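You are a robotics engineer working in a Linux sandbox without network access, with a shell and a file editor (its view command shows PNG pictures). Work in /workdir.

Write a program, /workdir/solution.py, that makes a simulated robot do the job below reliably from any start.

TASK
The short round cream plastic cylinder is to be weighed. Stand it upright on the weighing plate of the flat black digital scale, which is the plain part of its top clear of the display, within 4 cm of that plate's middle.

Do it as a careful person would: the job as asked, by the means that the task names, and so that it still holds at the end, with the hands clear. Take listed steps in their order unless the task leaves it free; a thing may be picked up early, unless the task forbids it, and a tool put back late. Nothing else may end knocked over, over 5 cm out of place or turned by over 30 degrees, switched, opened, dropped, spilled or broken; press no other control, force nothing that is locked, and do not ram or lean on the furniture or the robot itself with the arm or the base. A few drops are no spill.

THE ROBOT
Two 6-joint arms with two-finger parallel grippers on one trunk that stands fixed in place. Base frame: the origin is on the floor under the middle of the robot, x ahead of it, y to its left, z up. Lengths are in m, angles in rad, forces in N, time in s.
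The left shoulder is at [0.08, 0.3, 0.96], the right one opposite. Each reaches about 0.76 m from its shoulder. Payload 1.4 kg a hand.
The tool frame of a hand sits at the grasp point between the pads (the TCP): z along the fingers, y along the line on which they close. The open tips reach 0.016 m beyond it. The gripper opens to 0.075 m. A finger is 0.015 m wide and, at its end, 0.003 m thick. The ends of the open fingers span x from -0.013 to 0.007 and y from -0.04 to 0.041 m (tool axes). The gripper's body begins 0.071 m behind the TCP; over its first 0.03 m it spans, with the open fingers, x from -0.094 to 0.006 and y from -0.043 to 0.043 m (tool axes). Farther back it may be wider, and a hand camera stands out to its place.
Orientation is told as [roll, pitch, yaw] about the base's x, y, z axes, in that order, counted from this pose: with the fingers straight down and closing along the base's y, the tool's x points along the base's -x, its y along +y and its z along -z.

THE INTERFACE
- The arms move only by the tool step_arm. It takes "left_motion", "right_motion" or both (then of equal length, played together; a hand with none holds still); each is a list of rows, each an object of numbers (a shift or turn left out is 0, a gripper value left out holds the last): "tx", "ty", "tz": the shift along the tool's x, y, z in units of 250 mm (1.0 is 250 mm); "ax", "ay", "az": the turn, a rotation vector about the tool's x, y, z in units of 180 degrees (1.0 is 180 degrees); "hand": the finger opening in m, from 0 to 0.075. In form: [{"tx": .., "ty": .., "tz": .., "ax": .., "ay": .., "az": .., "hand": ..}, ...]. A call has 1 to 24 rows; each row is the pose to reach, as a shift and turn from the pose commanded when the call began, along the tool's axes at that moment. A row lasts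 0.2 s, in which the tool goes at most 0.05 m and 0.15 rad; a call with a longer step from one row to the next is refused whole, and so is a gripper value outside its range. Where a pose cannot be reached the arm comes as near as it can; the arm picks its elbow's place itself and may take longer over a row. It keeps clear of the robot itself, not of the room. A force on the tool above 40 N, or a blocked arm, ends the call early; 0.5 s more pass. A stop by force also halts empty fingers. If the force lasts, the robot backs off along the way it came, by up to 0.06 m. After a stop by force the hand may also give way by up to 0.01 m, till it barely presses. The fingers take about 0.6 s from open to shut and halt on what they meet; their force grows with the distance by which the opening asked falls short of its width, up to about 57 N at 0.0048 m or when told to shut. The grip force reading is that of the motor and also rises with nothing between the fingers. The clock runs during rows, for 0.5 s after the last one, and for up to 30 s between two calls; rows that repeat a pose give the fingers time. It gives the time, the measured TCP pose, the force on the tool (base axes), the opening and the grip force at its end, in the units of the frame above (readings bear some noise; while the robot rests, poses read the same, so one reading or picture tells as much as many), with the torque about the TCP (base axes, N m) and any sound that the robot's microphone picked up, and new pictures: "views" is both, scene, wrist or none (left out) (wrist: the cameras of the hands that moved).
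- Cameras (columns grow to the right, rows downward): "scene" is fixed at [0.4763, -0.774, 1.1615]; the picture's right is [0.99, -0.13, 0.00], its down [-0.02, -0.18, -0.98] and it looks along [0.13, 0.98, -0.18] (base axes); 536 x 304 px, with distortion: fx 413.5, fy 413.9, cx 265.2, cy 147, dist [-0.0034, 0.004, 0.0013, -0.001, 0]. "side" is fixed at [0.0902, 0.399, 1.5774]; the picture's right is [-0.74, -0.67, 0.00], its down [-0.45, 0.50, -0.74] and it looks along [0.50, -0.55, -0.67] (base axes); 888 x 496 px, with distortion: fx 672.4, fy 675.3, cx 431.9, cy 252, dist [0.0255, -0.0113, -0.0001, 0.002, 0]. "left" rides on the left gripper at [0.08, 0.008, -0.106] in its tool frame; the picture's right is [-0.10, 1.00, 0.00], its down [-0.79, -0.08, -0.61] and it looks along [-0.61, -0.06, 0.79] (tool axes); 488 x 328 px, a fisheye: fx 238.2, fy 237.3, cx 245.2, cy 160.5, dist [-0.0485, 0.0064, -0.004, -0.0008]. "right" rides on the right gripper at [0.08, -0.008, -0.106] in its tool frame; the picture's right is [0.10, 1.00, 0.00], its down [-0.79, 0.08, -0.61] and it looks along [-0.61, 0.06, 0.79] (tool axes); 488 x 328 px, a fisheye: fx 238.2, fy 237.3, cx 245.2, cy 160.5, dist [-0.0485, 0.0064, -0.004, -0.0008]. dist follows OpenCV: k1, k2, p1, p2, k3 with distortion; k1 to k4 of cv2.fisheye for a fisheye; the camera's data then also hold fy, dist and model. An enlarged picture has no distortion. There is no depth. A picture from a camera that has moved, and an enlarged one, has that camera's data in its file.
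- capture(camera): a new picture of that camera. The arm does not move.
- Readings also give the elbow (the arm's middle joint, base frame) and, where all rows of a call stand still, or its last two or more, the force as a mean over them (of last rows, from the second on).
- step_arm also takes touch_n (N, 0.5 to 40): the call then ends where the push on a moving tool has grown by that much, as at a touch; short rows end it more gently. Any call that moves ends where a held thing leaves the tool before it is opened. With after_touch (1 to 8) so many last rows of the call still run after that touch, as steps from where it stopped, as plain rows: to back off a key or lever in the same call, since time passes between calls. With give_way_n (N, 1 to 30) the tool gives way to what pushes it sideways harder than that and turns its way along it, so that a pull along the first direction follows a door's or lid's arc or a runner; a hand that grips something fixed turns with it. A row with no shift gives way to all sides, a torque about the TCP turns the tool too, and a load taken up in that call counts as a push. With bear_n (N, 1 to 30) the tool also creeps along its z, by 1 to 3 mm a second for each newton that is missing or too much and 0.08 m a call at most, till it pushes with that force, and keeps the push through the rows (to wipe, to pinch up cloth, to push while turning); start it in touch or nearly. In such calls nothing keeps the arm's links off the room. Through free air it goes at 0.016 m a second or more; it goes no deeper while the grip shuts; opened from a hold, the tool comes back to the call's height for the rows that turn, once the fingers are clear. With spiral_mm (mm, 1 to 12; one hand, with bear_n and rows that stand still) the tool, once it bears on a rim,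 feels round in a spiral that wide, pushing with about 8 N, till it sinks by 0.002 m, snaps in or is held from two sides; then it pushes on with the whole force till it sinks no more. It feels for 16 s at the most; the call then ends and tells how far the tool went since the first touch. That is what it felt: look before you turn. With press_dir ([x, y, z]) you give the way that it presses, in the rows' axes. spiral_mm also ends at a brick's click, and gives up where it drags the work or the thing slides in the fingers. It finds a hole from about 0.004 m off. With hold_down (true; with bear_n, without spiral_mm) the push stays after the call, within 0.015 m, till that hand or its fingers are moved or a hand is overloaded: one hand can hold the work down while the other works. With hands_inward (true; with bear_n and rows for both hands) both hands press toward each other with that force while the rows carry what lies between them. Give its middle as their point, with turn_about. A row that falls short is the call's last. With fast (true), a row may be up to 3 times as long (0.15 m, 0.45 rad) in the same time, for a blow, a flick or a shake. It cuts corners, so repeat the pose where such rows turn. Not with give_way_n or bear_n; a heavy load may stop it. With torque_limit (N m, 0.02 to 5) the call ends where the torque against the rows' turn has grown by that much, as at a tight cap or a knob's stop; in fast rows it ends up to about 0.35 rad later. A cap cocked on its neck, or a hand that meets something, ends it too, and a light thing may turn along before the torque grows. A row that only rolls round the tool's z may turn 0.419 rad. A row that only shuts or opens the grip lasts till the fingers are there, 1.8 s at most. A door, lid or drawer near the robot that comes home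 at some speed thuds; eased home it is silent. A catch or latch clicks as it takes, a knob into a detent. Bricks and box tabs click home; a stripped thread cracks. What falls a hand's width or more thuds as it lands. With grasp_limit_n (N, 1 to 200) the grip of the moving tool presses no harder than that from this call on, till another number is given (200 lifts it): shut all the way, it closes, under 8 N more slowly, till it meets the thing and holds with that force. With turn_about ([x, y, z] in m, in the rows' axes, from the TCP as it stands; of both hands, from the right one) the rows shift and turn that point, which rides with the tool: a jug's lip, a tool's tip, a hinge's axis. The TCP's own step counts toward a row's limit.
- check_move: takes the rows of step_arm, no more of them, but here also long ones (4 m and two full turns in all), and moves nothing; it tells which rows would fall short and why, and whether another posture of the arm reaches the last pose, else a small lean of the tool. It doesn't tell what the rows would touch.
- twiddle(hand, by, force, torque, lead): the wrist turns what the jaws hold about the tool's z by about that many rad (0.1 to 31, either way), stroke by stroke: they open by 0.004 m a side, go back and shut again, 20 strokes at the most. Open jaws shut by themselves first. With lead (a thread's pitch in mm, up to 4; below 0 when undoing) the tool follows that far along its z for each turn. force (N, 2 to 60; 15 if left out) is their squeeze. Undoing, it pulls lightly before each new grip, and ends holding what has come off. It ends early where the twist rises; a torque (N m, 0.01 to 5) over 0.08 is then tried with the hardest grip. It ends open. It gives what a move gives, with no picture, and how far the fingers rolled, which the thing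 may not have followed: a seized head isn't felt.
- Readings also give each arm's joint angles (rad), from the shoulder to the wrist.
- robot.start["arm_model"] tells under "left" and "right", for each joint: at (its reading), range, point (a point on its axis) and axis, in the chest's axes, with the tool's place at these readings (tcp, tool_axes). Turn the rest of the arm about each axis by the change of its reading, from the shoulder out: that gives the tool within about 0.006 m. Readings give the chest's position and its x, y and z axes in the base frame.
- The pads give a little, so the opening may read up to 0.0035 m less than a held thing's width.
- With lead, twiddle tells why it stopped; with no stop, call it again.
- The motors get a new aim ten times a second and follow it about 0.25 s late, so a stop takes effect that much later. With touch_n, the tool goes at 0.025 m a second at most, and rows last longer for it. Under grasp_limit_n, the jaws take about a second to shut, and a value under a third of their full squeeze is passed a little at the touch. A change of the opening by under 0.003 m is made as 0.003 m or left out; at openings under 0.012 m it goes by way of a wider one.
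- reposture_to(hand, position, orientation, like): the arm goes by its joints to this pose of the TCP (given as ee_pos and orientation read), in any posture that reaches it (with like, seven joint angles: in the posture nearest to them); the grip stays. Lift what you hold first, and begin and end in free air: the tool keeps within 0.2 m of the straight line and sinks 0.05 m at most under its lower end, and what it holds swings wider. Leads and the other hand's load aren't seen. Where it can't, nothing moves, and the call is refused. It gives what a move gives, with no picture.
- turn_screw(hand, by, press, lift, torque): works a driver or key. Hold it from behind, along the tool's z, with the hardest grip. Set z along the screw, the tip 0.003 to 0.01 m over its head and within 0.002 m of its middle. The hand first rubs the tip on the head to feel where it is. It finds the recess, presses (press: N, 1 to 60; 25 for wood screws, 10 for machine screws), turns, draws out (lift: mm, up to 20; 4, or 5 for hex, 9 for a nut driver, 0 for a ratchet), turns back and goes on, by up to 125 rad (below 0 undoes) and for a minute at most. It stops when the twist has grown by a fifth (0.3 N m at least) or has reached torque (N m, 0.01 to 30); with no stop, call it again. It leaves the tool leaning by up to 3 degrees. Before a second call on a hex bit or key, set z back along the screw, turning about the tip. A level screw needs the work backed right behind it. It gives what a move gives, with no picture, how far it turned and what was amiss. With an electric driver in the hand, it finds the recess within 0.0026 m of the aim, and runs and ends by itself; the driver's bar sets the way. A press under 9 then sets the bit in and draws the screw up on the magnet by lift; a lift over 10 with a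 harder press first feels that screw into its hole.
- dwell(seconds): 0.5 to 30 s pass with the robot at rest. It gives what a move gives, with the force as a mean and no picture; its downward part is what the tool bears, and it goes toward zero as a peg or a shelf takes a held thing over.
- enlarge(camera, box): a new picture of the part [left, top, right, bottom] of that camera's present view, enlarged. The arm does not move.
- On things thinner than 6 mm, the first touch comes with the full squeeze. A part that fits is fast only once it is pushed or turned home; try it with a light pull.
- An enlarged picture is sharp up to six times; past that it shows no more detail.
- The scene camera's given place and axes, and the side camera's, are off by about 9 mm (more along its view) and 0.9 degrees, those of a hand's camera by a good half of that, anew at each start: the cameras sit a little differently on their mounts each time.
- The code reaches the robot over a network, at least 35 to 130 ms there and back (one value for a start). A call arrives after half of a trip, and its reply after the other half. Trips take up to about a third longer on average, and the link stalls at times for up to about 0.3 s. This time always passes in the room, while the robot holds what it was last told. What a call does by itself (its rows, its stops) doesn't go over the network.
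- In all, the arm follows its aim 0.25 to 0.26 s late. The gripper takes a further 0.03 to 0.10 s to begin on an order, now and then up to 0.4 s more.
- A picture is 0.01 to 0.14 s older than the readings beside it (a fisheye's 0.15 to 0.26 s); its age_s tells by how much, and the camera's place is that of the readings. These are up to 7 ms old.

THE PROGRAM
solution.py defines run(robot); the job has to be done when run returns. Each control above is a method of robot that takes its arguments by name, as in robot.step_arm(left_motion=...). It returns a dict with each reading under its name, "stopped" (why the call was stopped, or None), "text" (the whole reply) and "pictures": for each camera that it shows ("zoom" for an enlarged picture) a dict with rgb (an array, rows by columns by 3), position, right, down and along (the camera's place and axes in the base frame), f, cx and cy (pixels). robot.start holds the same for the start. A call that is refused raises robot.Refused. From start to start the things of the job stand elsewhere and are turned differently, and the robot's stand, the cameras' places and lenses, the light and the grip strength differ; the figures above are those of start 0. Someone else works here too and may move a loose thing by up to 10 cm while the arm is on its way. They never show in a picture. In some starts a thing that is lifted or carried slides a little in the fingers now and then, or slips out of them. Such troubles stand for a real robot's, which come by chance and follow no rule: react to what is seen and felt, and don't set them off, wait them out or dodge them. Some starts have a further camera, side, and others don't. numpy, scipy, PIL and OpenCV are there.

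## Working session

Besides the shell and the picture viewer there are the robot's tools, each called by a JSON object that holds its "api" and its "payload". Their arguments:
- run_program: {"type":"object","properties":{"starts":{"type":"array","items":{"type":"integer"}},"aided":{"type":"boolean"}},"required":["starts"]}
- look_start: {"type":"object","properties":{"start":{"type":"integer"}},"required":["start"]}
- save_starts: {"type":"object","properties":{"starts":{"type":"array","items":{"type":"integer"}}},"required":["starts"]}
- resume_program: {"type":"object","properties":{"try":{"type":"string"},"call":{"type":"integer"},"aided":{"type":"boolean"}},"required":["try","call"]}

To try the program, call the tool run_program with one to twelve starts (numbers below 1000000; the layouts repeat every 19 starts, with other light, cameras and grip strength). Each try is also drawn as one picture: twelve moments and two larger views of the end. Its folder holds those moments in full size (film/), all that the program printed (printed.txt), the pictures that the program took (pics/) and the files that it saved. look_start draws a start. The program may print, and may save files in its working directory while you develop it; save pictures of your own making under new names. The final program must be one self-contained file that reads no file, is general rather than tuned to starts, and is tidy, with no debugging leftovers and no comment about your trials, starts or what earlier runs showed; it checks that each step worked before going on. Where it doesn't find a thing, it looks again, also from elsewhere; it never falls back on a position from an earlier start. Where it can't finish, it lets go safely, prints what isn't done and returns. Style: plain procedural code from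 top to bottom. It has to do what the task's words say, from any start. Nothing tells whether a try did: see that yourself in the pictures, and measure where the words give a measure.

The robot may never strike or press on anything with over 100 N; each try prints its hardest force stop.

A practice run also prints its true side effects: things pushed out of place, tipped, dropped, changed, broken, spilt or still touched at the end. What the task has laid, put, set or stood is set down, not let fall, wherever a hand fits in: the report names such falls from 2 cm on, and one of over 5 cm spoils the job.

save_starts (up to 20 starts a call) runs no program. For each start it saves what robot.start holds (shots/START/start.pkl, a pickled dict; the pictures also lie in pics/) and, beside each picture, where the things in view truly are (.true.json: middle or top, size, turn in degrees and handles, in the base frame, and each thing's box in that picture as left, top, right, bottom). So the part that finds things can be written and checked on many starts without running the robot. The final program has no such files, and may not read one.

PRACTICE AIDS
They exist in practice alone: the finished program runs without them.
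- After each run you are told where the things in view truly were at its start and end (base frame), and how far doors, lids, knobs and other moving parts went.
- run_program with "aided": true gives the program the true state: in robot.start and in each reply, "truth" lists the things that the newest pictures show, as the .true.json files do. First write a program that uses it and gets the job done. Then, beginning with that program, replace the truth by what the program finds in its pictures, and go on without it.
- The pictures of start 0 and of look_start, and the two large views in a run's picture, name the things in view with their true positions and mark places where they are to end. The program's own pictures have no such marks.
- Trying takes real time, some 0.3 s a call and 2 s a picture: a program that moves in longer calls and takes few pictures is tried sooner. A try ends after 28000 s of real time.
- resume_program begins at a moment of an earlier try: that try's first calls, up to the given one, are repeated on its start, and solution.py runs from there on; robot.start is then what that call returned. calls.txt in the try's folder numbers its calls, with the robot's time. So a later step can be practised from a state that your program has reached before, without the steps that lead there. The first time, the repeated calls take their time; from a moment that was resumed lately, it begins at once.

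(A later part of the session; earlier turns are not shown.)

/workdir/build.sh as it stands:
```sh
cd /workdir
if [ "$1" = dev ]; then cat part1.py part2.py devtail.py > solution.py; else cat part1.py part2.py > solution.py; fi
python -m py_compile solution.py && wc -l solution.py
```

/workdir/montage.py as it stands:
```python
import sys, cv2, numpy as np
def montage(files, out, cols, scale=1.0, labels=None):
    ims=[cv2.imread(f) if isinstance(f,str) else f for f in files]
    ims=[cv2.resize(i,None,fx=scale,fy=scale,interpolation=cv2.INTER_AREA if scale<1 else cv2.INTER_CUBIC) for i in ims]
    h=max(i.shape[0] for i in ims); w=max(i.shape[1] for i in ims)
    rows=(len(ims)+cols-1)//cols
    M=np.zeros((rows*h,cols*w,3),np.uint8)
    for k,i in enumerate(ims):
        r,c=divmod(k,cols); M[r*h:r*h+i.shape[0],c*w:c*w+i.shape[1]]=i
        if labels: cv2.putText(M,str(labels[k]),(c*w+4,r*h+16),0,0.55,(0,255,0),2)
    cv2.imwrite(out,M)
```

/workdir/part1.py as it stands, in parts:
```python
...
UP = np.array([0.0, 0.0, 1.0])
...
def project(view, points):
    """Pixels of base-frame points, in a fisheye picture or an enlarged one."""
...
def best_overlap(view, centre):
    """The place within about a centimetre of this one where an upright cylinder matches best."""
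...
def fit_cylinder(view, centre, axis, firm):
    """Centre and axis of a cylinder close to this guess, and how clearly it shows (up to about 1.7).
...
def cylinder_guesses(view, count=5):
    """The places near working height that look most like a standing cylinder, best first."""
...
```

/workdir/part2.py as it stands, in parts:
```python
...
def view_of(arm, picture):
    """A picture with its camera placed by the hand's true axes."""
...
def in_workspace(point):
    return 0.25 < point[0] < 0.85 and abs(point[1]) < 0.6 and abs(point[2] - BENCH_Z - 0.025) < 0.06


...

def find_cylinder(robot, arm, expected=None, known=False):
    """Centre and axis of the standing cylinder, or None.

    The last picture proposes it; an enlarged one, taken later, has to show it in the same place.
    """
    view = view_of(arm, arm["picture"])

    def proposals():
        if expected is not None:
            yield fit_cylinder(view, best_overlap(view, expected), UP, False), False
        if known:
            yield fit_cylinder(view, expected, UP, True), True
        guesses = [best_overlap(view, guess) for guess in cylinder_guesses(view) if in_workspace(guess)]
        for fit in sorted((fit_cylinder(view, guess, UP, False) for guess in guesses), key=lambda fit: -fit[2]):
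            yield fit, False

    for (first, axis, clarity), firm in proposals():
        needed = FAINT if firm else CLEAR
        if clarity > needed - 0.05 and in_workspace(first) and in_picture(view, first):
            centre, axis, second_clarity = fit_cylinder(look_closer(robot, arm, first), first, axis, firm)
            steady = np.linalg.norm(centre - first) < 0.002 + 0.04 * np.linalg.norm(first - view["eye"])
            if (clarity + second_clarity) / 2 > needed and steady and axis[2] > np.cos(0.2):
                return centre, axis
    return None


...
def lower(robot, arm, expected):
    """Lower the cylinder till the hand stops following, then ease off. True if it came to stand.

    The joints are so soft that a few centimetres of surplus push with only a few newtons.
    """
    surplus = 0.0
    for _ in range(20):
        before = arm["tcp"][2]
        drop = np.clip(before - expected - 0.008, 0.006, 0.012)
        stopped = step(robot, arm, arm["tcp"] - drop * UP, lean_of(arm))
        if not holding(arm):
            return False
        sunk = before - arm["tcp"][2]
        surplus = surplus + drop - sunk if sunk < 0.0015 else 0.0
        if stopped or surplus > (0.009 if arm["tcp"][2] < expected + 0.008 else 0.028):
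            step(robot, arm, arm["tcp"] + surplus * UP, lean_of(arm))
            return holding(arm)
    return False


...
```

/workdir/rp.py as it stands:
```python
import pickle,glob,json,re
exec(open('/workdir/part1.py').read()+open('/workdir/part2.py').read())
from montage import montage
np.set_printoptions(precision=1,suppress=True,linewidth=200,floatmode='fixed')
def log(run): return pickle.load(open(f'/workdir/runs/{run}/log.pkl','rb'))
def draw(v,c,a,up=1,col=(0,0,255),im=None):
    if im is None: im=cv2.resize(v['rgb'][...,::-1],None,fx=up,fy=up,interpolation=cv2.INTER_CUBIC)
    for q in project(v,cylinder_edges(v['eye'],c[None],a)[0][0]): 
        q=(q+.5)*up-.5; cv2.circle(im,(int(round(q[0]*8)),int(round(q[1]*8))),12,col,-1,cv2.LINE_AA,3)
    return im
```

View /workdir/runs/009_start12/film.png

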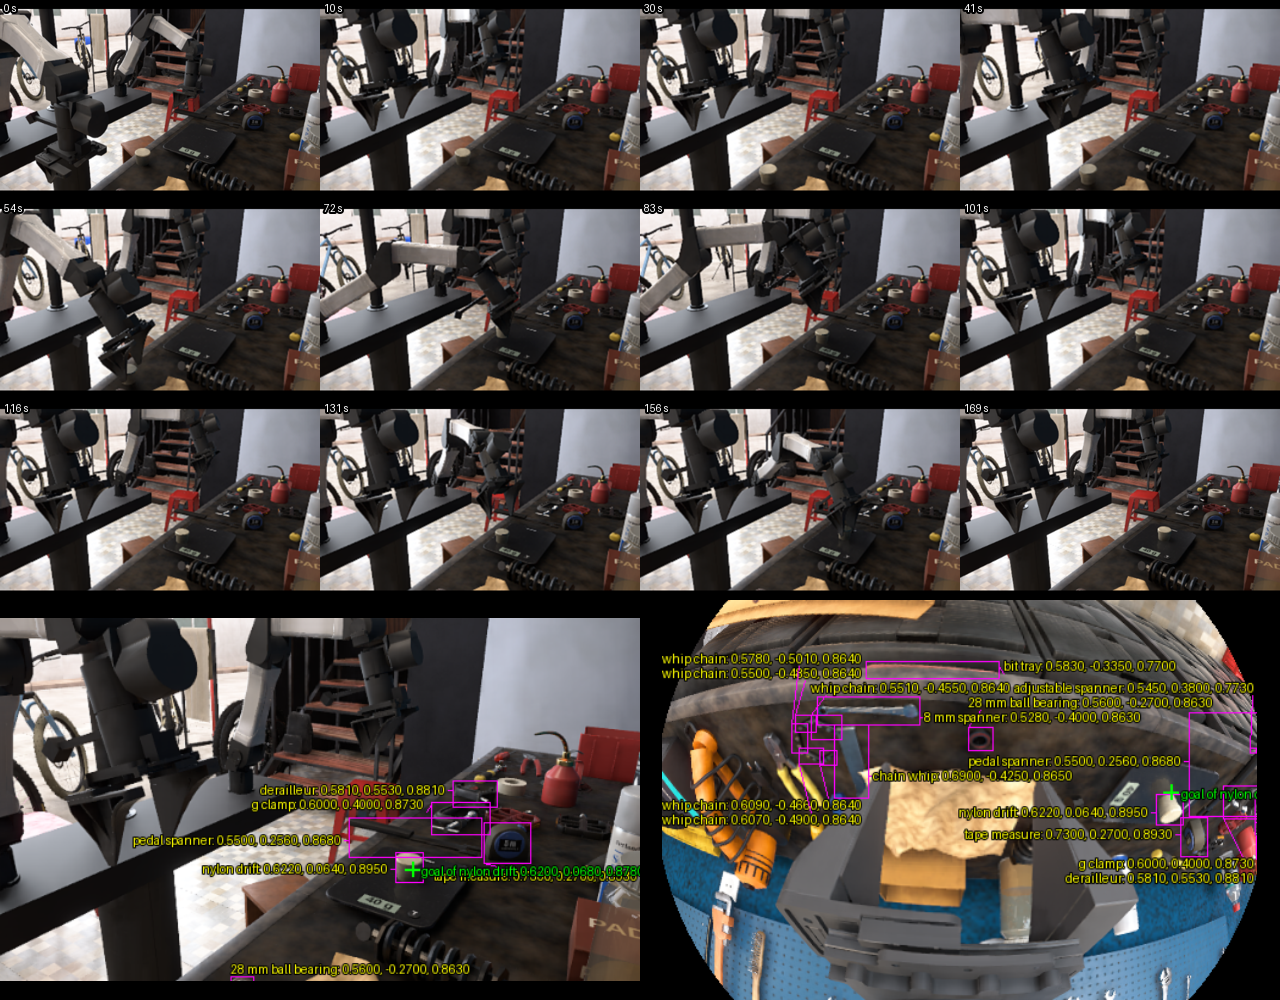

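```bash
cd /workdir; for s in 12 3; do echo == $s; grep -B12 -A3 -m1 "^lower" runs/009_start$s/dev.txt | cut -c1-150; done; grep -h "^lower" runs/009*/dev.txt runs/008_start{2,6,11,17,18}/dev.txt | awk '{print $NF}' | tr '\n' ' '
cat > t20.py <<'E'
from rp import *
import sys
ims=[];lab=[]
for name,n,arm,x,r in log('009_start3'):
    if name=='find_cylinder' and 10<n<32:
        v=view_of(arm,arm['picture']); im=cv2.resize(v['rgb'][...,::-1],None,fx=1,fy=1)
        for g in cylinder_guesses(v):
            if in_workspace(g):
                c,a,q=fit_cylinder(v,best_overlap(v,g),UP,False)
                if q>1.2:
                    draw(v,c,a,1,im=im); cv2.putText(im,'%.2f'%q,tuple(project(v,c).astype(int)),0,.5,(255,0,0),2)
        ims.append(im); lab.append(str(n))
montage(ims,'v/a.png',3,1,lab)
E
python t20.py
```

```text
== 12
   48 t63.7 r n3 d45.8 [ 556.1 -126.5  934.0] [ -0.9 -40.0  19.6] F [-5.7 -2.0 -1.7] w41.6 g59   
   49 t65.0 r n3 d46.9 [563.9 -80.4 935.7] [ -0.7 -39.7  23.7] F [-11.4  -5.0  -2.0] w41.6 g59   
   50 t66.3 r n3 d45.9 [571.0 -34.2 935.3] [ -0.5 -40.1  27.5] F [-6.8 -3.8 -2.8] w41.6 g59   
   51 t67.6 r n3 d44.8 [576.6  10.9 934.6] [ -1.0 -39.6  31.5] F [-13.0  -7.9  -4.4] w41.6 g60   
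carry True
find_scale right [624.7  79.3 892.1] yaw -1 trim [-0.6  1.8  0.2] cam [-1.9 -0.7  3.1] true [620.0  68.0 878.0]
   54 t71.9 r n3 d13.5 [572.4  22.0 933.5] [ -1.0 -39.6  32.6] F [-7.5 -4.4 -2.1] w41.6 g58   
carry True
   55 t73.2 r n3 d12.0 [571.5  21.6 916.4] [ -1.0 -38.7  32.6] F [3.5 2.7 0.3] w41.6 g59   
   56 t74.4 r n3 d6.0 [575.2  24.1 915.5] [ -1.0 -40.0  32.6] F [6.4 4.0 3.1] w41.6 g59   
   57 t75.7 r n3 d6.0 [577.0  25.0 915.5] [ -0.8 -40.8  32.4] F [6.1 3.8 3.1] w41.6 g59   
   58 t76.9 r n3 d11.1 [573.7  22.2 922.1] [ -0.8 -39.8  32.4] F [-6.6 -3.5 -1.7] w41.6 g58   
lower True expected 910.4 true [572.0  12.0 902.0]
   61 t79.7 r n3 d0.0 [573.4  21.9 921.9] [ -1.0 -39.7  32.7] F [-7.0 -4.3 -2.2] w74.8 g0   
   62 t81.3 r n5 d85.4 [545.8   4.5 983.6] [ -0.7 -38.5  32.6] F [ 1.5  1.1 -2.0] w74.8 g0   
   63 t82.5 r n3 d16.5 [ 543.7    2.9 1008.2] [ -0.8 -40.1  32.3] F [ 0.4 -1.3 -1.4] w74.8 g0   
== 3
   39 t48.1 l n3 d49.9 [573.4  34.1 936.5] [ -0.8 -35.6 -26.8] F [ 1.6 -1.4 -2.3] w42.3 g58   
   40 t49.5 l n4 d50.0 [597.7  76.1 949.1] [ -1.0 -37.2 -22.0] F [-3.7  2.2 -1.3] w42.3 g57   
   41 t50.7 l n3 d10.7 [598.4  77.6 945.5] [ -1.0 -36.7 -21.7] F [-6.4  2.3 -2.5] w42.3 g57   
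   42 t52.0 l n3 d49.4 [617.9 121.6 939.4] [ -0.6 -36.0 -17.3] F [-0.5  0.0 -0.4] w42.3 g57   
carry True
find_scale left [625.8 108.7 885.5] yaw 3 trim [-0.5  2.9  0.4] cam [-6.4  1.1  0.0] true [620.0 118.0 878.0]
   45 t55.6 l n3 d9.7 [616.1 116.5 937.9] [ -0.9 -35.8 -17.8] F [-6.6  2.3 -2.2] w42.3 g57   
carry True
   46 t56.8 l n3 d12.0 [615.3 116.3 917.1] [ -0.8 -34.9 -17.8] F [ 7.6 -2.4  2.0] w42.3 g58   
   47 t58.0 l n3 d6.0 [617.8 115.9 916.9] [ -0.8 -35.8 -17.8] F [ 7.8 -1.6  3.2] w42.3 g58   
   48 t59.2 l n3 d6.0 [619.3 114.9 916.5] [ -0.7 -36.5 -17.8] F [3.6 0.0 1.0] w42.3 g57   
   49 t60.4 l n3 d11.4 [614.7 116.4 921.3] [ -0.6 -35.5 -17.8] F [-6.6  3.0 -1.8] w42.3 g58   
lower True expected 914.5 true [611.0 128.0 901.0]
   52 t63.0 l n3 d0.0 [615.8 115.8 925.7] [ -0.7 -35.9 -17.8] F [-6.4  2.9 -0.3] w75.0 g0   
   53 t64.5 l n5 d80.9 [586.9 125.5 986.8] [ -0.7 -34.5 -17.9] F [-1.3  0.6 -2.7] w75.0 g0   
transfer True
896.0] 901.0] 902.0] 898.0] 895.0] 895.0] 896.0] 895.0] 907.0] 895.0] 901.0] 896.0] 895.0] 899.0] 896.0] 895.0] 900.0] 896.0] 896.0] 903.0] 896.0] 896.0] 
```

View /workdir/v/a.png

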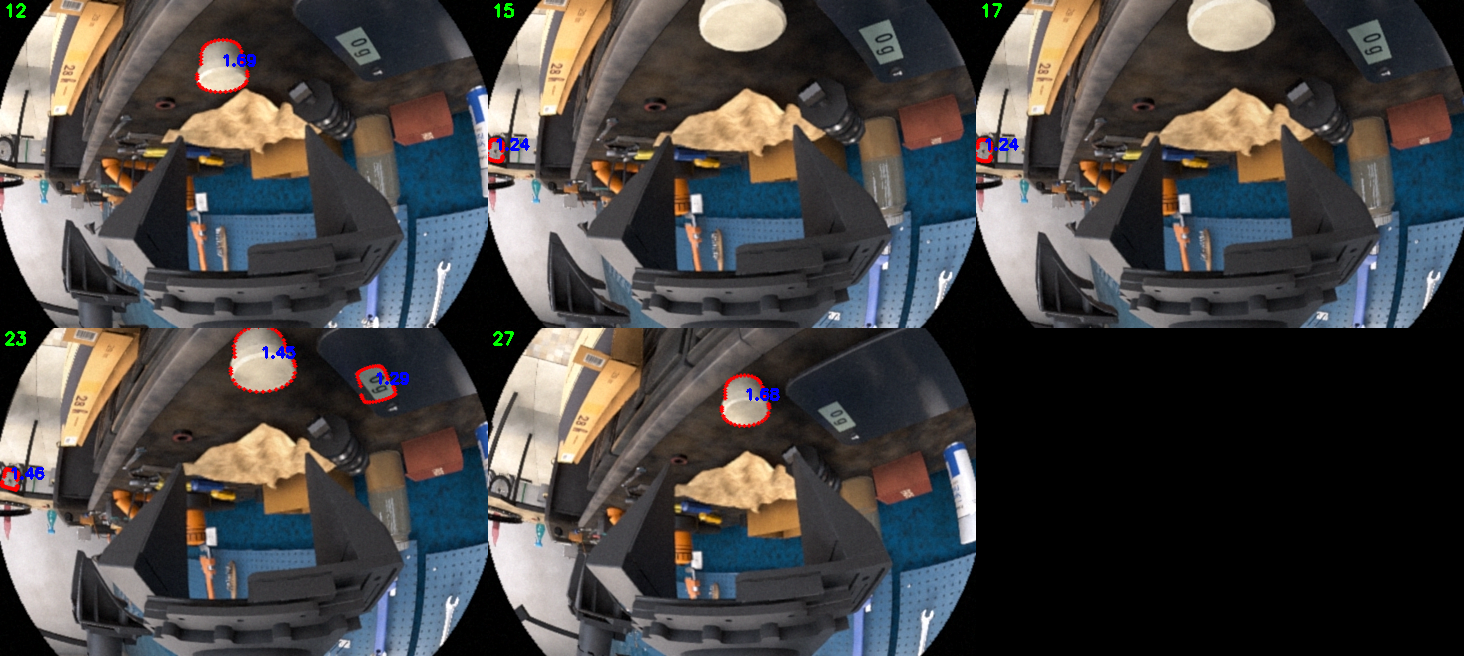

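```bash
cd /workdir; sed -i 's|step(robot, arm, arm\["tcp"\] + surplus \* UP, lean_of(arm))|step(robot, arm, arm["tcp"] + 0.4 * surplus * UP, lean_of(arm))|' part2.py; grep -n "surplus" part2.py; sh build.sh dev
```

```text
302:    The joints are so soft that a few centimetres of surplus push with only a few newtons.
304:    surplus = 0.0
312:        surplus = surplus + drop - sunk if sunk < 0.0015 else 0.0
313:        if stopped or surplus > (0.009 if arm["tcp"][2] < expected + 0.008 else 0.028):
314:            step(robot, arm, arm["tcp"] + 0.4 * surplus * UP, lean_of(arm))
797 solution.py
```

{"api": "run_program", "payload": {"starts": [100,101,102,103,104,105,106,107,108,109,110,111], "aided": true}}

```text
start 100: the program ran to its end; ended at 69 s after 55 calls; force stops 0; side effects: none; picture: runs/010_start100/film.png
truly, at the start (base frame, m): nylon drift middle [0.52, -0.159, 0.878], turned -156.0 degrees; kitchen scale pan top [0.62, 0.118, 0.878], turned 0.0 degrees; pedal spanner middle [0.55, 0.305, 0.868], turned 2.0 degrees; 8 mm spanner middle [0.528, -0.35, 0.863], turned 90.0 degrees; 28 mm ball bearing middle [0.56, -0.22, 0.863], turned 0.0 degrees; whip chain middle [0.551, -0.405, 0.864], turned to -0.0 degrees (shut -80.0, open 80.0); socket middle [0.56, -0.335, 0.773], turned 0.0 degrees; whip chain middle [0.55, -0.435, 0.864], turned to 0.0 degrees (shut -80.0, open 80.0); bit tray middle [0.583, -0.285, 0.77], turned 0.0 degrees; adjustable spanner middle [0.545, 0.43, 0.773], turned 95.0 degrees; whip chain middle [0.578, -0.451, 0.864], turned to -0.0 degrees (shut -80.0, open 80.0); whip chain middle [0.609, -0.416, 0.864], turned to 0.0 degrees (shut -80.0, open 80.0); whip chain middle [0.607, -0.44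, 0.864], turned to -0.0 degrees (shut -80.0, open 80.0); g clamp middle [0.6, 0.45, 0.873], turned 80.0 degrees; small tub middle [0.6, 0.165, 0.772], turned 0.0 degrees; kitchen scale middle [0.62, 0.1, 0.869], turned 0.0 degrees
truly, at the end (base frame, m): nylon drift middle [0.631, 0.116, 0.895], turned -145.0 degrees; kitchen scale pan top [0.62, 0.118, 0.878], turned 0.0 degrees; pedal spanner middle [0.55, 0.305, 0.868], turned 2.0 degrees; 8 mm spanner middle [0.528, -0.35, 0.863], turned 90.0 degrees; 28 mm ball bearing middle [0.56, -0.22, 0.863], turned 0.0 degrees; whip chain middle [0.551, -0.405, 0.864], turned to -0.0 degrees (shut -80.0, open 80.0); whip chain middle [0.55, -0.435, 0.864], turned to 0.0 degrees (shut -80.0, open 80.0); whip chain middle [0.578, -0.451, 0.864], turned to -0.0 degrees (shut -80.0, open 80.0); whip chain middle [0.609, -0.416, 0.864], turned to 0.0 degrees (shut -80.0, open 80.0); g clamp middle [0.6, 0.45, 0.873], turned 80.0 degrees; whip chain middle [0.607, -0.44, 0.864], turned to -0.0 degrees (shut -80.0, open 80.0); kitchen scale middle [0.62, 0.1, 0.869], turned 0.0 degrees; bit tray middle [0.583, -0.285, 0.77], turned 0.0 degrees; tape measure middle [0.73, 0.32, 0.893], turned 30.0 degrees; pliers middle [0.648, -0.482, 0.868], turned -175.0 degrees; chain whip middle [0.69, -0.375, 0.865], turned 2.0 degrees
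truly, parts that move: whip chain turns from -80 (shut) to 80 (open) degrees: -0 at the start, -0 to -0 on the way, -0 at the end; whip chain turns from -80 (shut) to 80 (open) degrees: 0 at the start, 0 to 0 on the way, 0 at the end; whip chain turns from -80 (shut) to 80 (open) degrees: -0 at the start, -0 to -0 on the way, -0 at the end; whip chain turns from -80 (shut) to 80 (open) degrees: 0 at the start, 0 to 0 on the way, 0 at the end; whip chain turns from -80 (shut) to 80 (open) degrees: -0 at the start, -0 to -0 on the way, -0 at the end; kitchen scale tare button slides from 0 (shut) to 2 (open) mm: -0 at the start, -0 to -0 on the way, -0 at the end
The cylinder stands upright on the middle of the weighing plate.

start 101: the program ran to its end; ended at 62 s after 51 calls; force stops 0; side effects: none; picture: runs/010_start101/film.png
truly, at the start (base frame, m): nylon drift middle [0.599, -0.057, 0.877], turned -138.0 degrees; kitchen scale pan top [0.67, 0.118, 0.878], turned 0.0 degrees; pedal spanner middle [0.6, 0.305, 0.868], turned 2.0 degrees; 8 mm spanner middle [0.578, -0.35, 0.863], turned 90.0 degrees; 28 mm ball bearing middle [0.61, -0.22, 0.863], turned 0.0 degrees; whip chain middle [0.601, -0.405, 0.864], turned to -0.0 degrees (shut -80.0, open 80.0); socket middle [0.61, -0.335, 0.773], turned 0.0 degrees; whip chain middle [0.6, -0.435, 0.864], turned to 0.0 degrees (shut -80.0, open 80.0); socket middle [0.622, -0.285, 0.773], turned 30.0 degrees; bit tray middle [0.633, -0.285, 0.77], turned 0.0 degrees; adjustable spanner middle [0.595, 0.43, 0.773], turned 95.0 degrees; socket middle [0.634, -0.235, 0.773], turned 60.0 degrees; whip chain middle [0.628, -0.451, 0.864], turned to -0.0 degrees (shut -80.0, open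 80.0); whip chain middle [0.659, -0.416, 0.864], turned to 0.0 degrees (shut -80.0, open 80.0); g clamp middle [0.65, 0.45, 0.873], turned 80.0 degrees; socket middle [0.61, -0.125, 0.773], turned 0.0 degrees
truly, at the end (base frame, m): nylon drift middle [0.683, 0.118, 0.895], turned -121.0 degrees; kitchen scale pan top [0.67, 0.118, 0.878], turned 0.0 degrees; pedal spanner middle [0.6, 0.305, 0.868], turned 2.0 degrees; 8 mm spanner middle [0.578, -0.35, 0.863], turned 90.0 degrees; 28 mm ball bearing middle [0.61, -0.22, 0.863], turned 0.0 degrees; whip chain middle [0.601, -0.405, 0.864], turned to -0.0 degrees (shut -80.0, open 80.0); whip chain middle [0.6, -0.435, 0.864], turned to 0.0 degrees (shut -80.0, open 80.0); whip chain middle [0.628, -0.451, 0.864], turned to -0.0 degrees (shut -80.0, open 80.0); whip chain middle [0.659, -0.416, 0.864], turned to 0.0 degrees (shut -80.0, open 80.0); g clamp middle [0.65, 0.45, 0.873], turned 80.0 degrees; whip chain middle [0.657, -0.44, 0.864], turned to -0.0 degrees (shut -80.0, open 80.0); adjustable spanner middle [0.595, 0.43, 0.773], turned 95.0 degrees; bit tray middle [0.633, -0.285, 0.77], turned 0.0 degrees; kitchen scale middle [0.67, 0.1, 0.869], turned 0.0 degrees; pliers middle [0.698, -0.482, 0.868], turned -175.0 degrees; tape measure middle [0.78, 0.32, 0.893], turned 30.0 degrees
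truly, parts that move: whip chain turns from -80 (shut) to 80 (open) degrees: -0 at the start, -0 to -0 on the way, -0 at the end; whip chain turns from -80 (shut) to 80 (open) degrees: 0 at the start, 0 to 0 on the way, 0 at the end; whip chain turns from -80 (shut) to 80 (open) degrees: -0 at the start, -0 to -0 on the way, -0 at the end; whip chain turns from -80 (shut) to 80 (open) degrees: 0 at the start, 0 to 0 on the way, 0 at the end; whip chain turns from -80 (shut) to 80 (open) degrees: -0 at the start, -0 to -0 on the way, -0 at the end; kitchen scale tare button slides from 0 (shut) to 2 (open) mm: -0 at the start, -0 to -0 on the way, -0 at the end; brake pad box lid turns from 0 (shut) to 150 (open) degrees: -0 at the start, -0 to -0 on the way, -0 at the end
The cylinder stands upright on the middle of the weighing plate.

start 102: the program ran to its end; ended at 130 s after 115 calls; force stops 0; side effects: none; picture: runs/010_start102/film.png
truly, at the start (base frame, m): nylon drift middle [0.55, -0.111, 0.877], turned -101.0 degrees; kitchen scale pan top [0.62, 0.068, 0.878], turned 0.0 degrees; pedal spanner middle [0.55, 0.255, 0.868], turned 2.0 degrees; 8 mm spanner middle [0.528, -0.4, 0.863], turned 90.0 degrees; 28 mm ball bearing middle [0.56, -0.27, 0.863], turned 0.0 degrees; adjustable spanner middle [0.545, 0.38, 0.773], turned 95.0 degrees; whip chain middle [0.551, -0.455, 0.864], turned to -0.0 degrees (shut -80.0, open 80.0); g clamp middle [0.6, 0.4, 0.873], turned 80.0 degrees; bit tray middle [0.583, -0.335, 0.77], turned 0.0 degrees; whip chain middle [0.55, -0.485, 0.864], turned to 0.0 degrees (shut -80.0, open 80.0); whip chain middle [0.609, -0.466, 0.864], turned to 0.0 degrees (shut -80.0, open 80.0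); whip chain middle [0.578, -0.501, 0.864], turned to -0.0 degrees (shut -80.0, open 80.0); whip chain middle [0.607, -0.49, 0.864], turned to -0.0 degrees (shut -80.0, open 80.0); bit tray middle [0.583, -0.115, 0.77], turned 0.0 degrees; small tub middle [0.6, 0.115, 0.772], turned 0.0 degrees; derailleur middle [0.581, 0.553, 0.881], turned 170.0 degrees
truly, at the end (base frame, m): nylon drift middle [0.629, 0.061, 0.895], turned -88.0 degrees; kitchen scale pan top [0.62, 0.068, 0.878], turned 0.0 degrees; pedal spanner middle [0.55, 0.255, 0.868], turned 2.0 degrees; 28 mm ball bearing middle [0.56, -0.27, 0.863], turned 0.0 degrees; 8 mm spanner middle [0.528, -0.4, 0.863], turned 90.0 degrees; g clamp middle [0.6, 0.4, 0.873], turned 80.0 degrees; whip chain middle [0.551, -0.455, 0.864], turned to -0.0 degrees (shut -80.0, open 80.0); whip chain middle [0.55, -0.485, 0.864], turned to 0.0 degrees (shut -80.0, open 80.0); whip chain middle [0.609, -0.466, 0.864], turned to 0.0 degrees (shut -80.0, open 80.0); whip chain middle [0.578, -0.501, 0.864], turned to -0.0 degrees (shut -80.0, open 80.0); whip chain middle [0.607, -0.49, 0.864], turned to -0.0 degrees (shut -80.0, open 80.0); bit tray middle [0.583, -0.335, 0.77], turned 0.0 degrees; tape measure middle [0.73, 0.27, 0.893], turned 30.0 degrees; derailleur middle [0.581, 0.553, 0.881], turned 170.0 degrees; upper jockey wheel middle [0.544, 0.589, 0.866], turned to -0.1 degrees (shut 0.0, open 360.0); kitchen scale middle [0.62, 0.05, 0.869], turned 0.0 degrees
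truly, parts that move: whip chain turns from -80 (shut) to 80 (open) degrees: -0 at the start, -0 to -0 on the way, -0 at the end; whip chain turns from -80 (shut) to 80 (open) degrees: 0 at the start, 0 to 0 on the way, 0 at the end; whip chain turns from -80 (shut) to 80 (open) degrees: 0 at the start, 0 to 0 on the way, 0 at the end; whip chain turns from -80 (shut) to 80 (open) degrees: -0 at the start, -0 to -0 on the way, -0 at the end; whip chain turns from -80 (shut) to 80 (open) degrees: -0 at the start, -0 to -0 on the way, -0 at the end; upper jockey wheel turns from 0 (shut) to 360 (open) degrees: -0.1 at the start, -0.1 to -0.1 on the way, -0.1 at the end; kitchen scale tare button slides from 0 (shut) to 2 (open) mm: -0 at the start, -0 to -0 on the way, -0 at the end; derailleur cage turns from 0 (shut) to 100 (open) degrees: -0 at the start, -0 to -0 on the way, -0 at the end
The cylinder stands upright on the middle of the weighing plate.

start 103: the program ran to its end; ended at 66 s after 53 calls; force stops 0; side effects: none; picture: runs/010_start103/film.png
truly, at the start (base frame, m): nylon drift middle [0.513, -0.162, 0.878], turned -77.0 degrees; kitchen scale pan top [0.62, 0.118, 0.878], turned 0.0 degrees; pedal spanner middle [0.55, 0.305, 0.868], turned 2.0 degrees; 8 mm spanner middle [0.528, -0.35, 0.863], turned 90.0 degrees; 28 mm ball bearing middle [0.56, -0.22, 0.863], turned 0.0 degrees; whip chain middle [0.551, -0.405, 0.864], turned to -0.0 degrees (shut -80.0, open 80.0); socket middle [0.56, -0.335, 0.773], turned 0.0 degrees; whip chain middle [0.55, -0.435, 0.864], turned to 0.0 degrees (shut -80.0, open 80.0); socket middle [0.572, -0.285, 0.773], turned 30.0 degrees; bit tray middle [0.583, -0.285, 0.77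], turned 0.0 degrees; adjustable spanner middle [0.545, 0.43, 0.773], turned 95.0 degrees; whip chain middle [0.578, -0.451, 0.864], turned to -0.0 degrees (shut -80.0, open 80.0); whip chain middle [0.609, -0.416, 0.864], turned to 0.0 degrees (shut -80.0, open 80.0); g clamp middle [0.6, 0.45, 0.873], turned 80.0 degrees; whip chain middle [0.607, -0.44, 0.864], turned to -0.0 degrees (shut -80.0, open 80.0); small tub middle [0.6, 0.165, 0.772], turned 0.0 degrees
truly, at the end (base frame, m): nylon drift middle [0.634, 0.12, 0.895], turned -48.0 degrees; kitchen scale pan top [0.62, 0.118, 0.878], turned 0.0 degrees; pedal spanner middle [0.55, 0.305, 0.868], turned 2.0 degrees; 8 mm spanner middle [0.528, -0.35, 0.863], turned 90.0 degrees; 28 mm ball bearing middle [0.56, -0.22, 0.863], turned 0.0 degrees; whip chain middle [0.551, -0.405, 0.864], turned to -0.0 degrees (shut -80.0, open 80.0); whip chain middle [0.55, -0.435, 0.864], turned to 0.0 degrees (shut -80.0, open 80.0); whip chain middle [0.578, -0.451, 0.864], turned to -0.0 degrees (shut -80.0, open 80.0); whip chain middle [0.609, -0.416, 0.864], turned to 0.0 degrees (shut -80.0, open 80.0); g clamp middle [0.6, 0.45, 0.873], turned 80.0 degrees; whip chain middle [0.607, -0.44, 0.864], turned to -0.0 degrees (shut -80.0, open 80.0); kitchen scale middle [0.62, 0.1, 0.869], turned 0.0 degrees; bit tray middle [0.583, -0.285, 0.77], turned 0.0 degrees; adjustable spanner middle [0.545, 0.43, 0.773], turned 95.0 degrees; tape measure middle [0.73, 0.32, 0.893], turned 30.0 degrees; pliers middle [0.648, -0.482, 0.868], turned -175.0 degrees
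truly, parts that move: whip chain turns from -80 (shut) to 80 (open) degrees: -0 at the start, -0 to -0 on the way, -0 at the end; whip chain turns from -80 (shut) to 80 (open) degrees: 0 at the start, 0 to 0 on the way, 0 at the end; whip chain turns from -80 (shut) to 80 (open) degrees: -0 at the start, -0 to -0 on the way, -0 at the end; whip chain turns from -80 (shut) to 80 (open) degrees: 0 at the start, 0 to 0 on the way, 0 at the end; whip chain turns from -80 (shut) to 80 (open) degrees: -0 at the start, -0 to -0 on the way, -0 at the end; kitchen scale tare button slides from 0 (shut) to 2 (open) mm: -0 at the start, -0 to -0 on the way, -0 at the end
The cylinder stands upright on the middle of the weighing plate.

start 104: the program ran to its end; ended at 58 s after 48 calls; force stops 0; side effects: none; picture: runs/010_start104/film.png
truly, at the start (base frame, m): nylon drift middle [0.514, -0.105, 0.878], turned 57.0 degrees; kitchen scale pan top [0.62, 0.068, 0.878], turned 0.0 degrees; pedal spanner middle [0.55, 0.255, 0.868], turned 2.0 degrees; 8 mm spanner middle [0.528, -0.4, 0.863], turned 90.0 degrees; 28 mm ball bearing middle [0.56, -0.27, 0.863], turned 0.0 degrees; adjustable spanner middle [0.545, 0.38, 0.773], turned 95.0 degrees; socket middle [0.572, -0.335, 0.773], turned 30.0 degrees; socket middle [0.56, -0.385, 0.773], turned 0.0 degrees; whip chain middle [0.551, -0.455, 0.864], turned to -0.0 degrees (shut -80.0, open 80.0); g clamp middle [0.6, 0.4, 0.873], turned 80.0 degrees; bit tray middle [0.583, -0.335, 0.77], turned 0.0 degrees; whip chain middle [0.55, -0.485, 0.864], turned to 0.0 degrees (shut -80.0, open 80.0); whip chain middle [0.609, -0.466, 0.864], turned to 0.0 degrees (shut -80.0, open 80.0);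 whip chain middle [0.578, -0.501, 0.864], turned to -0.0 degrees (shut -80.0, open 80.0); bit tray middle [0.583, -0.115, 0.77], turned 0.0 degrees; small tub middle [0.6, 0.115, 0.772], turned 0.0 degrees
truly, at the end (base frame, m): nylon drift middle [0.624, 0.068, 0.895], turned 76.0 degrees; kitchen scale pan top [0.62, 0.068, 0.878], turned 0.0 degrees; pedal spanner middle [0.55, 0.255, 0.868], turned 2.0 degrees; 28 mm ball bearing middle [0.56, -0.27, 0.863], turned 0.0 degrees; 8 mm spanner middle [0.528, -0.4, 0.863], turned 90.0 degrees; g clamp middle [0.6, 0.4, 0.873], turned 80.0 degrees; whip chain middle [0.551, -0.455, 0.864], turned to -0.0 degrees (shut -80.0, open 80.0); whip chain middle [0.55, -0.485, 0.864], turned to 0.0 degrees (shut -80.0, open 80.0); whip chain middle [0.609, -0.466, 0.864], turned to 0.0 degrees (shut -80.0, open 80.0); whip chain middle [0.578, -0.501, 0.864], turned to -0.0 degrees (shut -80.0, open 80.0); whip chain middle [0.607, -0.49, 0.864], turned to -0.0 degrees (shut -80.0, open 80.0); bit tray middle [0.583, -0.335, 0.77], turned 0.0 degrees; tape measure middle [0.73, 0.27, 0.893], turned 30.0 degrees; derailleur middle [0.581, 0.553, 0.881], turned 170.0 degrees; kitchen scale middle [0.62, 0.05, 0.869], turned 0.0 degrees; pedal middle [0.699, 0.464, 0.868], turned -20.0 degrees
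truly, parts that move: whip chain turns from -80 (shut) to 80 (open) degrees: -0 at the start, -0 to -0 on the way, -0 at the end; whip chain turns from -80 (shut) to 80 (open) degrees: 0 at the start, 0 to 0 on the way, 0 at the end; whip chain turns from -80 (shut) to 80 (open) degrees: 0 at the start, 0 to 0 on the way, 0 at the end; whip chain turns from -80 (shut) to 80 (open) degrees: -0 at the start, -0 to -0 on the way, -0 at the end; kitchen scale tare button slides from 0 (shut) to 2 (open) mm: -0 at the start, -0 to -0 on the way, -0 at the end; whip chain turns from -80 (shut) to 80 (open) degrees: -0 at the start, -0 to -0 on the way, -0 at the end
The cylinder stands upright on the middle of the weighing plate.

start 105: the program ran to its end; ended at 122 s after 103 calls; force stops 0; side effects: none; picture: runs/010_start105/film.png
truly, at the start (base frame, m): nylon drift middle [0.551, -0.144, 0.877], turned -106.0 degrees; kitchen scale pan top [0.62, 0.118, 0.878], turned 0.0 degrees; pedal spanner middle [0.55, 0.305, 0.868], turned 2.0 degrees; 8 mm spanner middle [0.528, -0.35, 0.863], turned 90.0 degrees; 28 mm ball bearing middle [0.56, -0.22, 0.863], turned 0.0 degrees; whip chain middle [0.551, -0.405, 0.864], turned to -0.0 degrees (shut -80.0, open 80.0); socket middle [0.56, -0.335, 0.773], turned 0.0 degrees; bit tray middle [0.583, -0.285, 0.77], turned 0.0 degrees; adjustable spanner middle [0.545, 0.43, 0.773], turned 95.0 degrees; whip chain middle [0.578, -0.451, 0.864], turned to -0.0 degrees (shut -80.0, open 80.0); whip chain middle [0.609, -0.416, 0.864], turned to 0.0 degrees (shut -80.0, open 80.0); g clamp middle [0.6, 0.45, 0.873], turned 80.0 degrees; whip chain middle [0.607, -0.44, 0.864], turned to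 -0.0 degrees (shut -80.0, open 80.0); small tub middle [0.6, 0.165, 0.772], turned 0.0 degrees; kitchen scale middle [0.62, 0.1, 0.869], turned 0.0 degrees; pliers middle [0.648, -0.482, 0.868], turned -175.0 degrees
truly, at the end (base frame, m): nylon drift middle [0.627, 0.117, 0.895], turned -81.0 degrees; kitchen scale pan top [0.62, 0.118, 0.878], turned 0.0 degrees; pedal spanner middle [0.55, 0.305, 0.868], turned 2.0 degrees; 8 mm spanner middle [0.528, -0.35, 0.863], turned 90.0 degrees; 28 mm ball bearing middle [0.56, -0.22, 0.863], turned 0.0 degrees; whip chain middle [0.551, -0.405, 0.864], turned to -0.0 degrees (shut -80.0, open 80.0); whip chain middle [0.55, -0.435, 0.864], turned to 0.0 degrees (shut -80.0, open 80.0); whip chain middle [0.578, -0.451, 0.864], turned to -0.0 degrees (shut -80.0, open 80.0); whip chain middle [0.609, -0.416, 0.864], turned to 0.0 degrees (shut -80.0, open 80.0); g clamp middle [0.6, 0.45, 0.873], turned 80.0 degrees; whip chain middle [0.607, -0.44, 0.864], turned to -0.0 degrees (shut -80.0, open 80.0); bit tray middle [0.583, -0.285, 0.77], turned 0.0 degrees; kitchen scale middle [0.62, 0.1, 0.869], turned 0.0 degrees; tape measure middle [0.73, 0.32, 0.893], turned 30.0 degrees; pliers middle [0.648, -0.482, 0.868], turned -175.0 degrees; chain whip middle [0.69, -0.375, 0.865], turned 2.0 degrees
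truly, parts that move: whip chain turns from -80 (shut) to 80 (open) degrees: -0 at the start, -0 to -0 on the way, -0 at the end; whip chain turns from -80 (shut) to 80 (open) degrees: -0 at the start, -0 to -0 on the way, -0 at the end; whip chain turns from -80 (shut) to 80 (open) degrees: 0 at the start, 0 to 0 on the way, 0 at the end; whip chain turns from -80 (shut) to 80 (open) degrees: -0 at the start, -0 to -0 on the way, -0 at the end; kitchen scale tare button slides from 0 (shut) to 2 (open) mm: -0 at the start, -0 to -0 on the way, -0 at the end; whip chain turns from -80 (shut) to 80 (open) degrees: 0 at the start, 0 to 0 on the way, 0 at the end; whip chain turns from -80 (shut) to 80 (open) degrees: -0 at the start, -0 to -0 on the way, -0 at the end; brake pad box lid turns from 0 (shut) to 150 (open) degrees: -0 at the start, -0 to -0 on the way, -0 at the end
The cylinder stands upright on the middle of the weighing plate.

start 106: the program ran to its end; ended at 64 s after 53 calls; force stops 0; side effects: none; picture: runs/010_start106/film.png
truly, at the start (base frame, m): nylon drift middle [0.587, -0.06, 0.877], turned -168.0 degrees; kitchen scale pan top [0.62, 0.118, 0.878], turned 0.0 degrees; pedal spanner middle [0.55, 0.305, 0.868], turned 2.0 degrees; 8 mm spanner middle [0.528, -0.35, 0.863], turned 90.0 degrees; 28 mm ball bearing middle [0.56, -0.22, 0.863], turned 0.0 degrees; whip chain middle [0.551, -0.405, 0.864], turned to -0.0 degrees (shut -80.0, open 80.0); socket middle [0.56, -0.335, 0.773], turned 0.0 degrees; whip chain middle [0.55, -0.435, 0.864], turned to 0.0 degrees (shut -80.0, open 80.0); socket middle [0.572, -0.285, 0.773], turned 30.0 degrees; bit tray middle [0.583, -0.285, 0.77], turned 0.0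 degrees; adjustable spanner middle [0.545, 0.43, 0.773], turned 95.0 degrees; whip chain middle [0.578, -0.451, 0.864], turned to -0.0 degrees (shut -80.0, open 80.0); whip chain middle [0.609, -0.416, 0.864], turned to 0.0 degrees (shut -80.0, open 80.0); g clamp middle [0.6, 0.45, 0.873], turned 80.0 degrees; whip chain middle [0.607, -0.44, 0.864], turned to -0.0 degrees (shut -80.0, open 80.0); small tub middle [0.6, 0.165, 0.772], turned 0.0 degrees
truly, at the end (base frame, m): nylon drift middle [0.63, 0.114, 0.895], turned -152.0 degrees; kitchen scale pan top [0.62, 0.118, 0.878], turned 0.0 degrees; pedal spanner middle [0.55, 0.305, 0.868], turned 2.0 degrees; 8 mm spanner middle [0.528, -0.35, 0.863], turned 90.0 degrees; 28 mm ball bearing middle [0.56, -0.22, 0.863], turned 0.0 degrees; whip chain middle [0.551, -0.405, 0.864], turned to -0.0 degrees (shut -80.0, open 80.0); whip chain middle [0.55, -0.435, 0.864], turned to 0.0 degrees (shut -80.0, open 80.0); whip chain middle [0.578, -0.451, 0.864], turned to -0.0 degrees (shut -80.0, open 80.0); whip chain middle [0.609, -0.416, 0.864], turned to 0.0 degrees (shut -80.0, open 80.0); g clamp middle [0.6, 0.45, 0.873], turned 80.0 degrees; whip chain middle [0.607, -0.44, 0.864], turned to -0.0 degrees (shut -80.0, open 80.0); bit tray middle [0.583, -0.285, 0.77], turned 0.0 degrees; kitchen scale middle [0.62, 0.1, 0.869], turned 0.0 degrees; adjustable spanner middle [0.545, 0.43, 0.773], turned 95.0 degrees; tape measure middle [0.73, 0.32, 0.893], turned 30.0 degrees; pliers middle [0.648, -0.482, 0.868], turned -175.0 degrees
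truly, parts that move: whip chain turns from -80 (shut) to 80 (open) degrees: -0 at the start, -0 to -0 on the way, -0 at the end; whip chain turns from -80 (shut) to 80 (open) degrees: 0 at the start, 0 to 0 on the way, 0 at the end; whip chain turns from -80 (shut) to 80 (open) degrees: -0 at the start, -0 to -0 on the way, -0 at the end; whip chain turns from -80 (shut) to 80 (open) degrees: 0 at the start, 0 to 0 on the way, 0 at the end; whip chain turns from -80 (shut) to 80 (open) degrees: -0 at the start, -0 to -0 on the way, -0 at the end; kitchen scale tare button slides from 0 (shut) to 2 (open) mm: -0 at the start, -0 to -0 on the way, -0 at the end
The cylinder stands upright on the middle of the weighing plate.

start 107: the program ran to its end; ended at 65 s after 53 calls; force stops 0; side effects: none; picture: runs/010_start107/film.png
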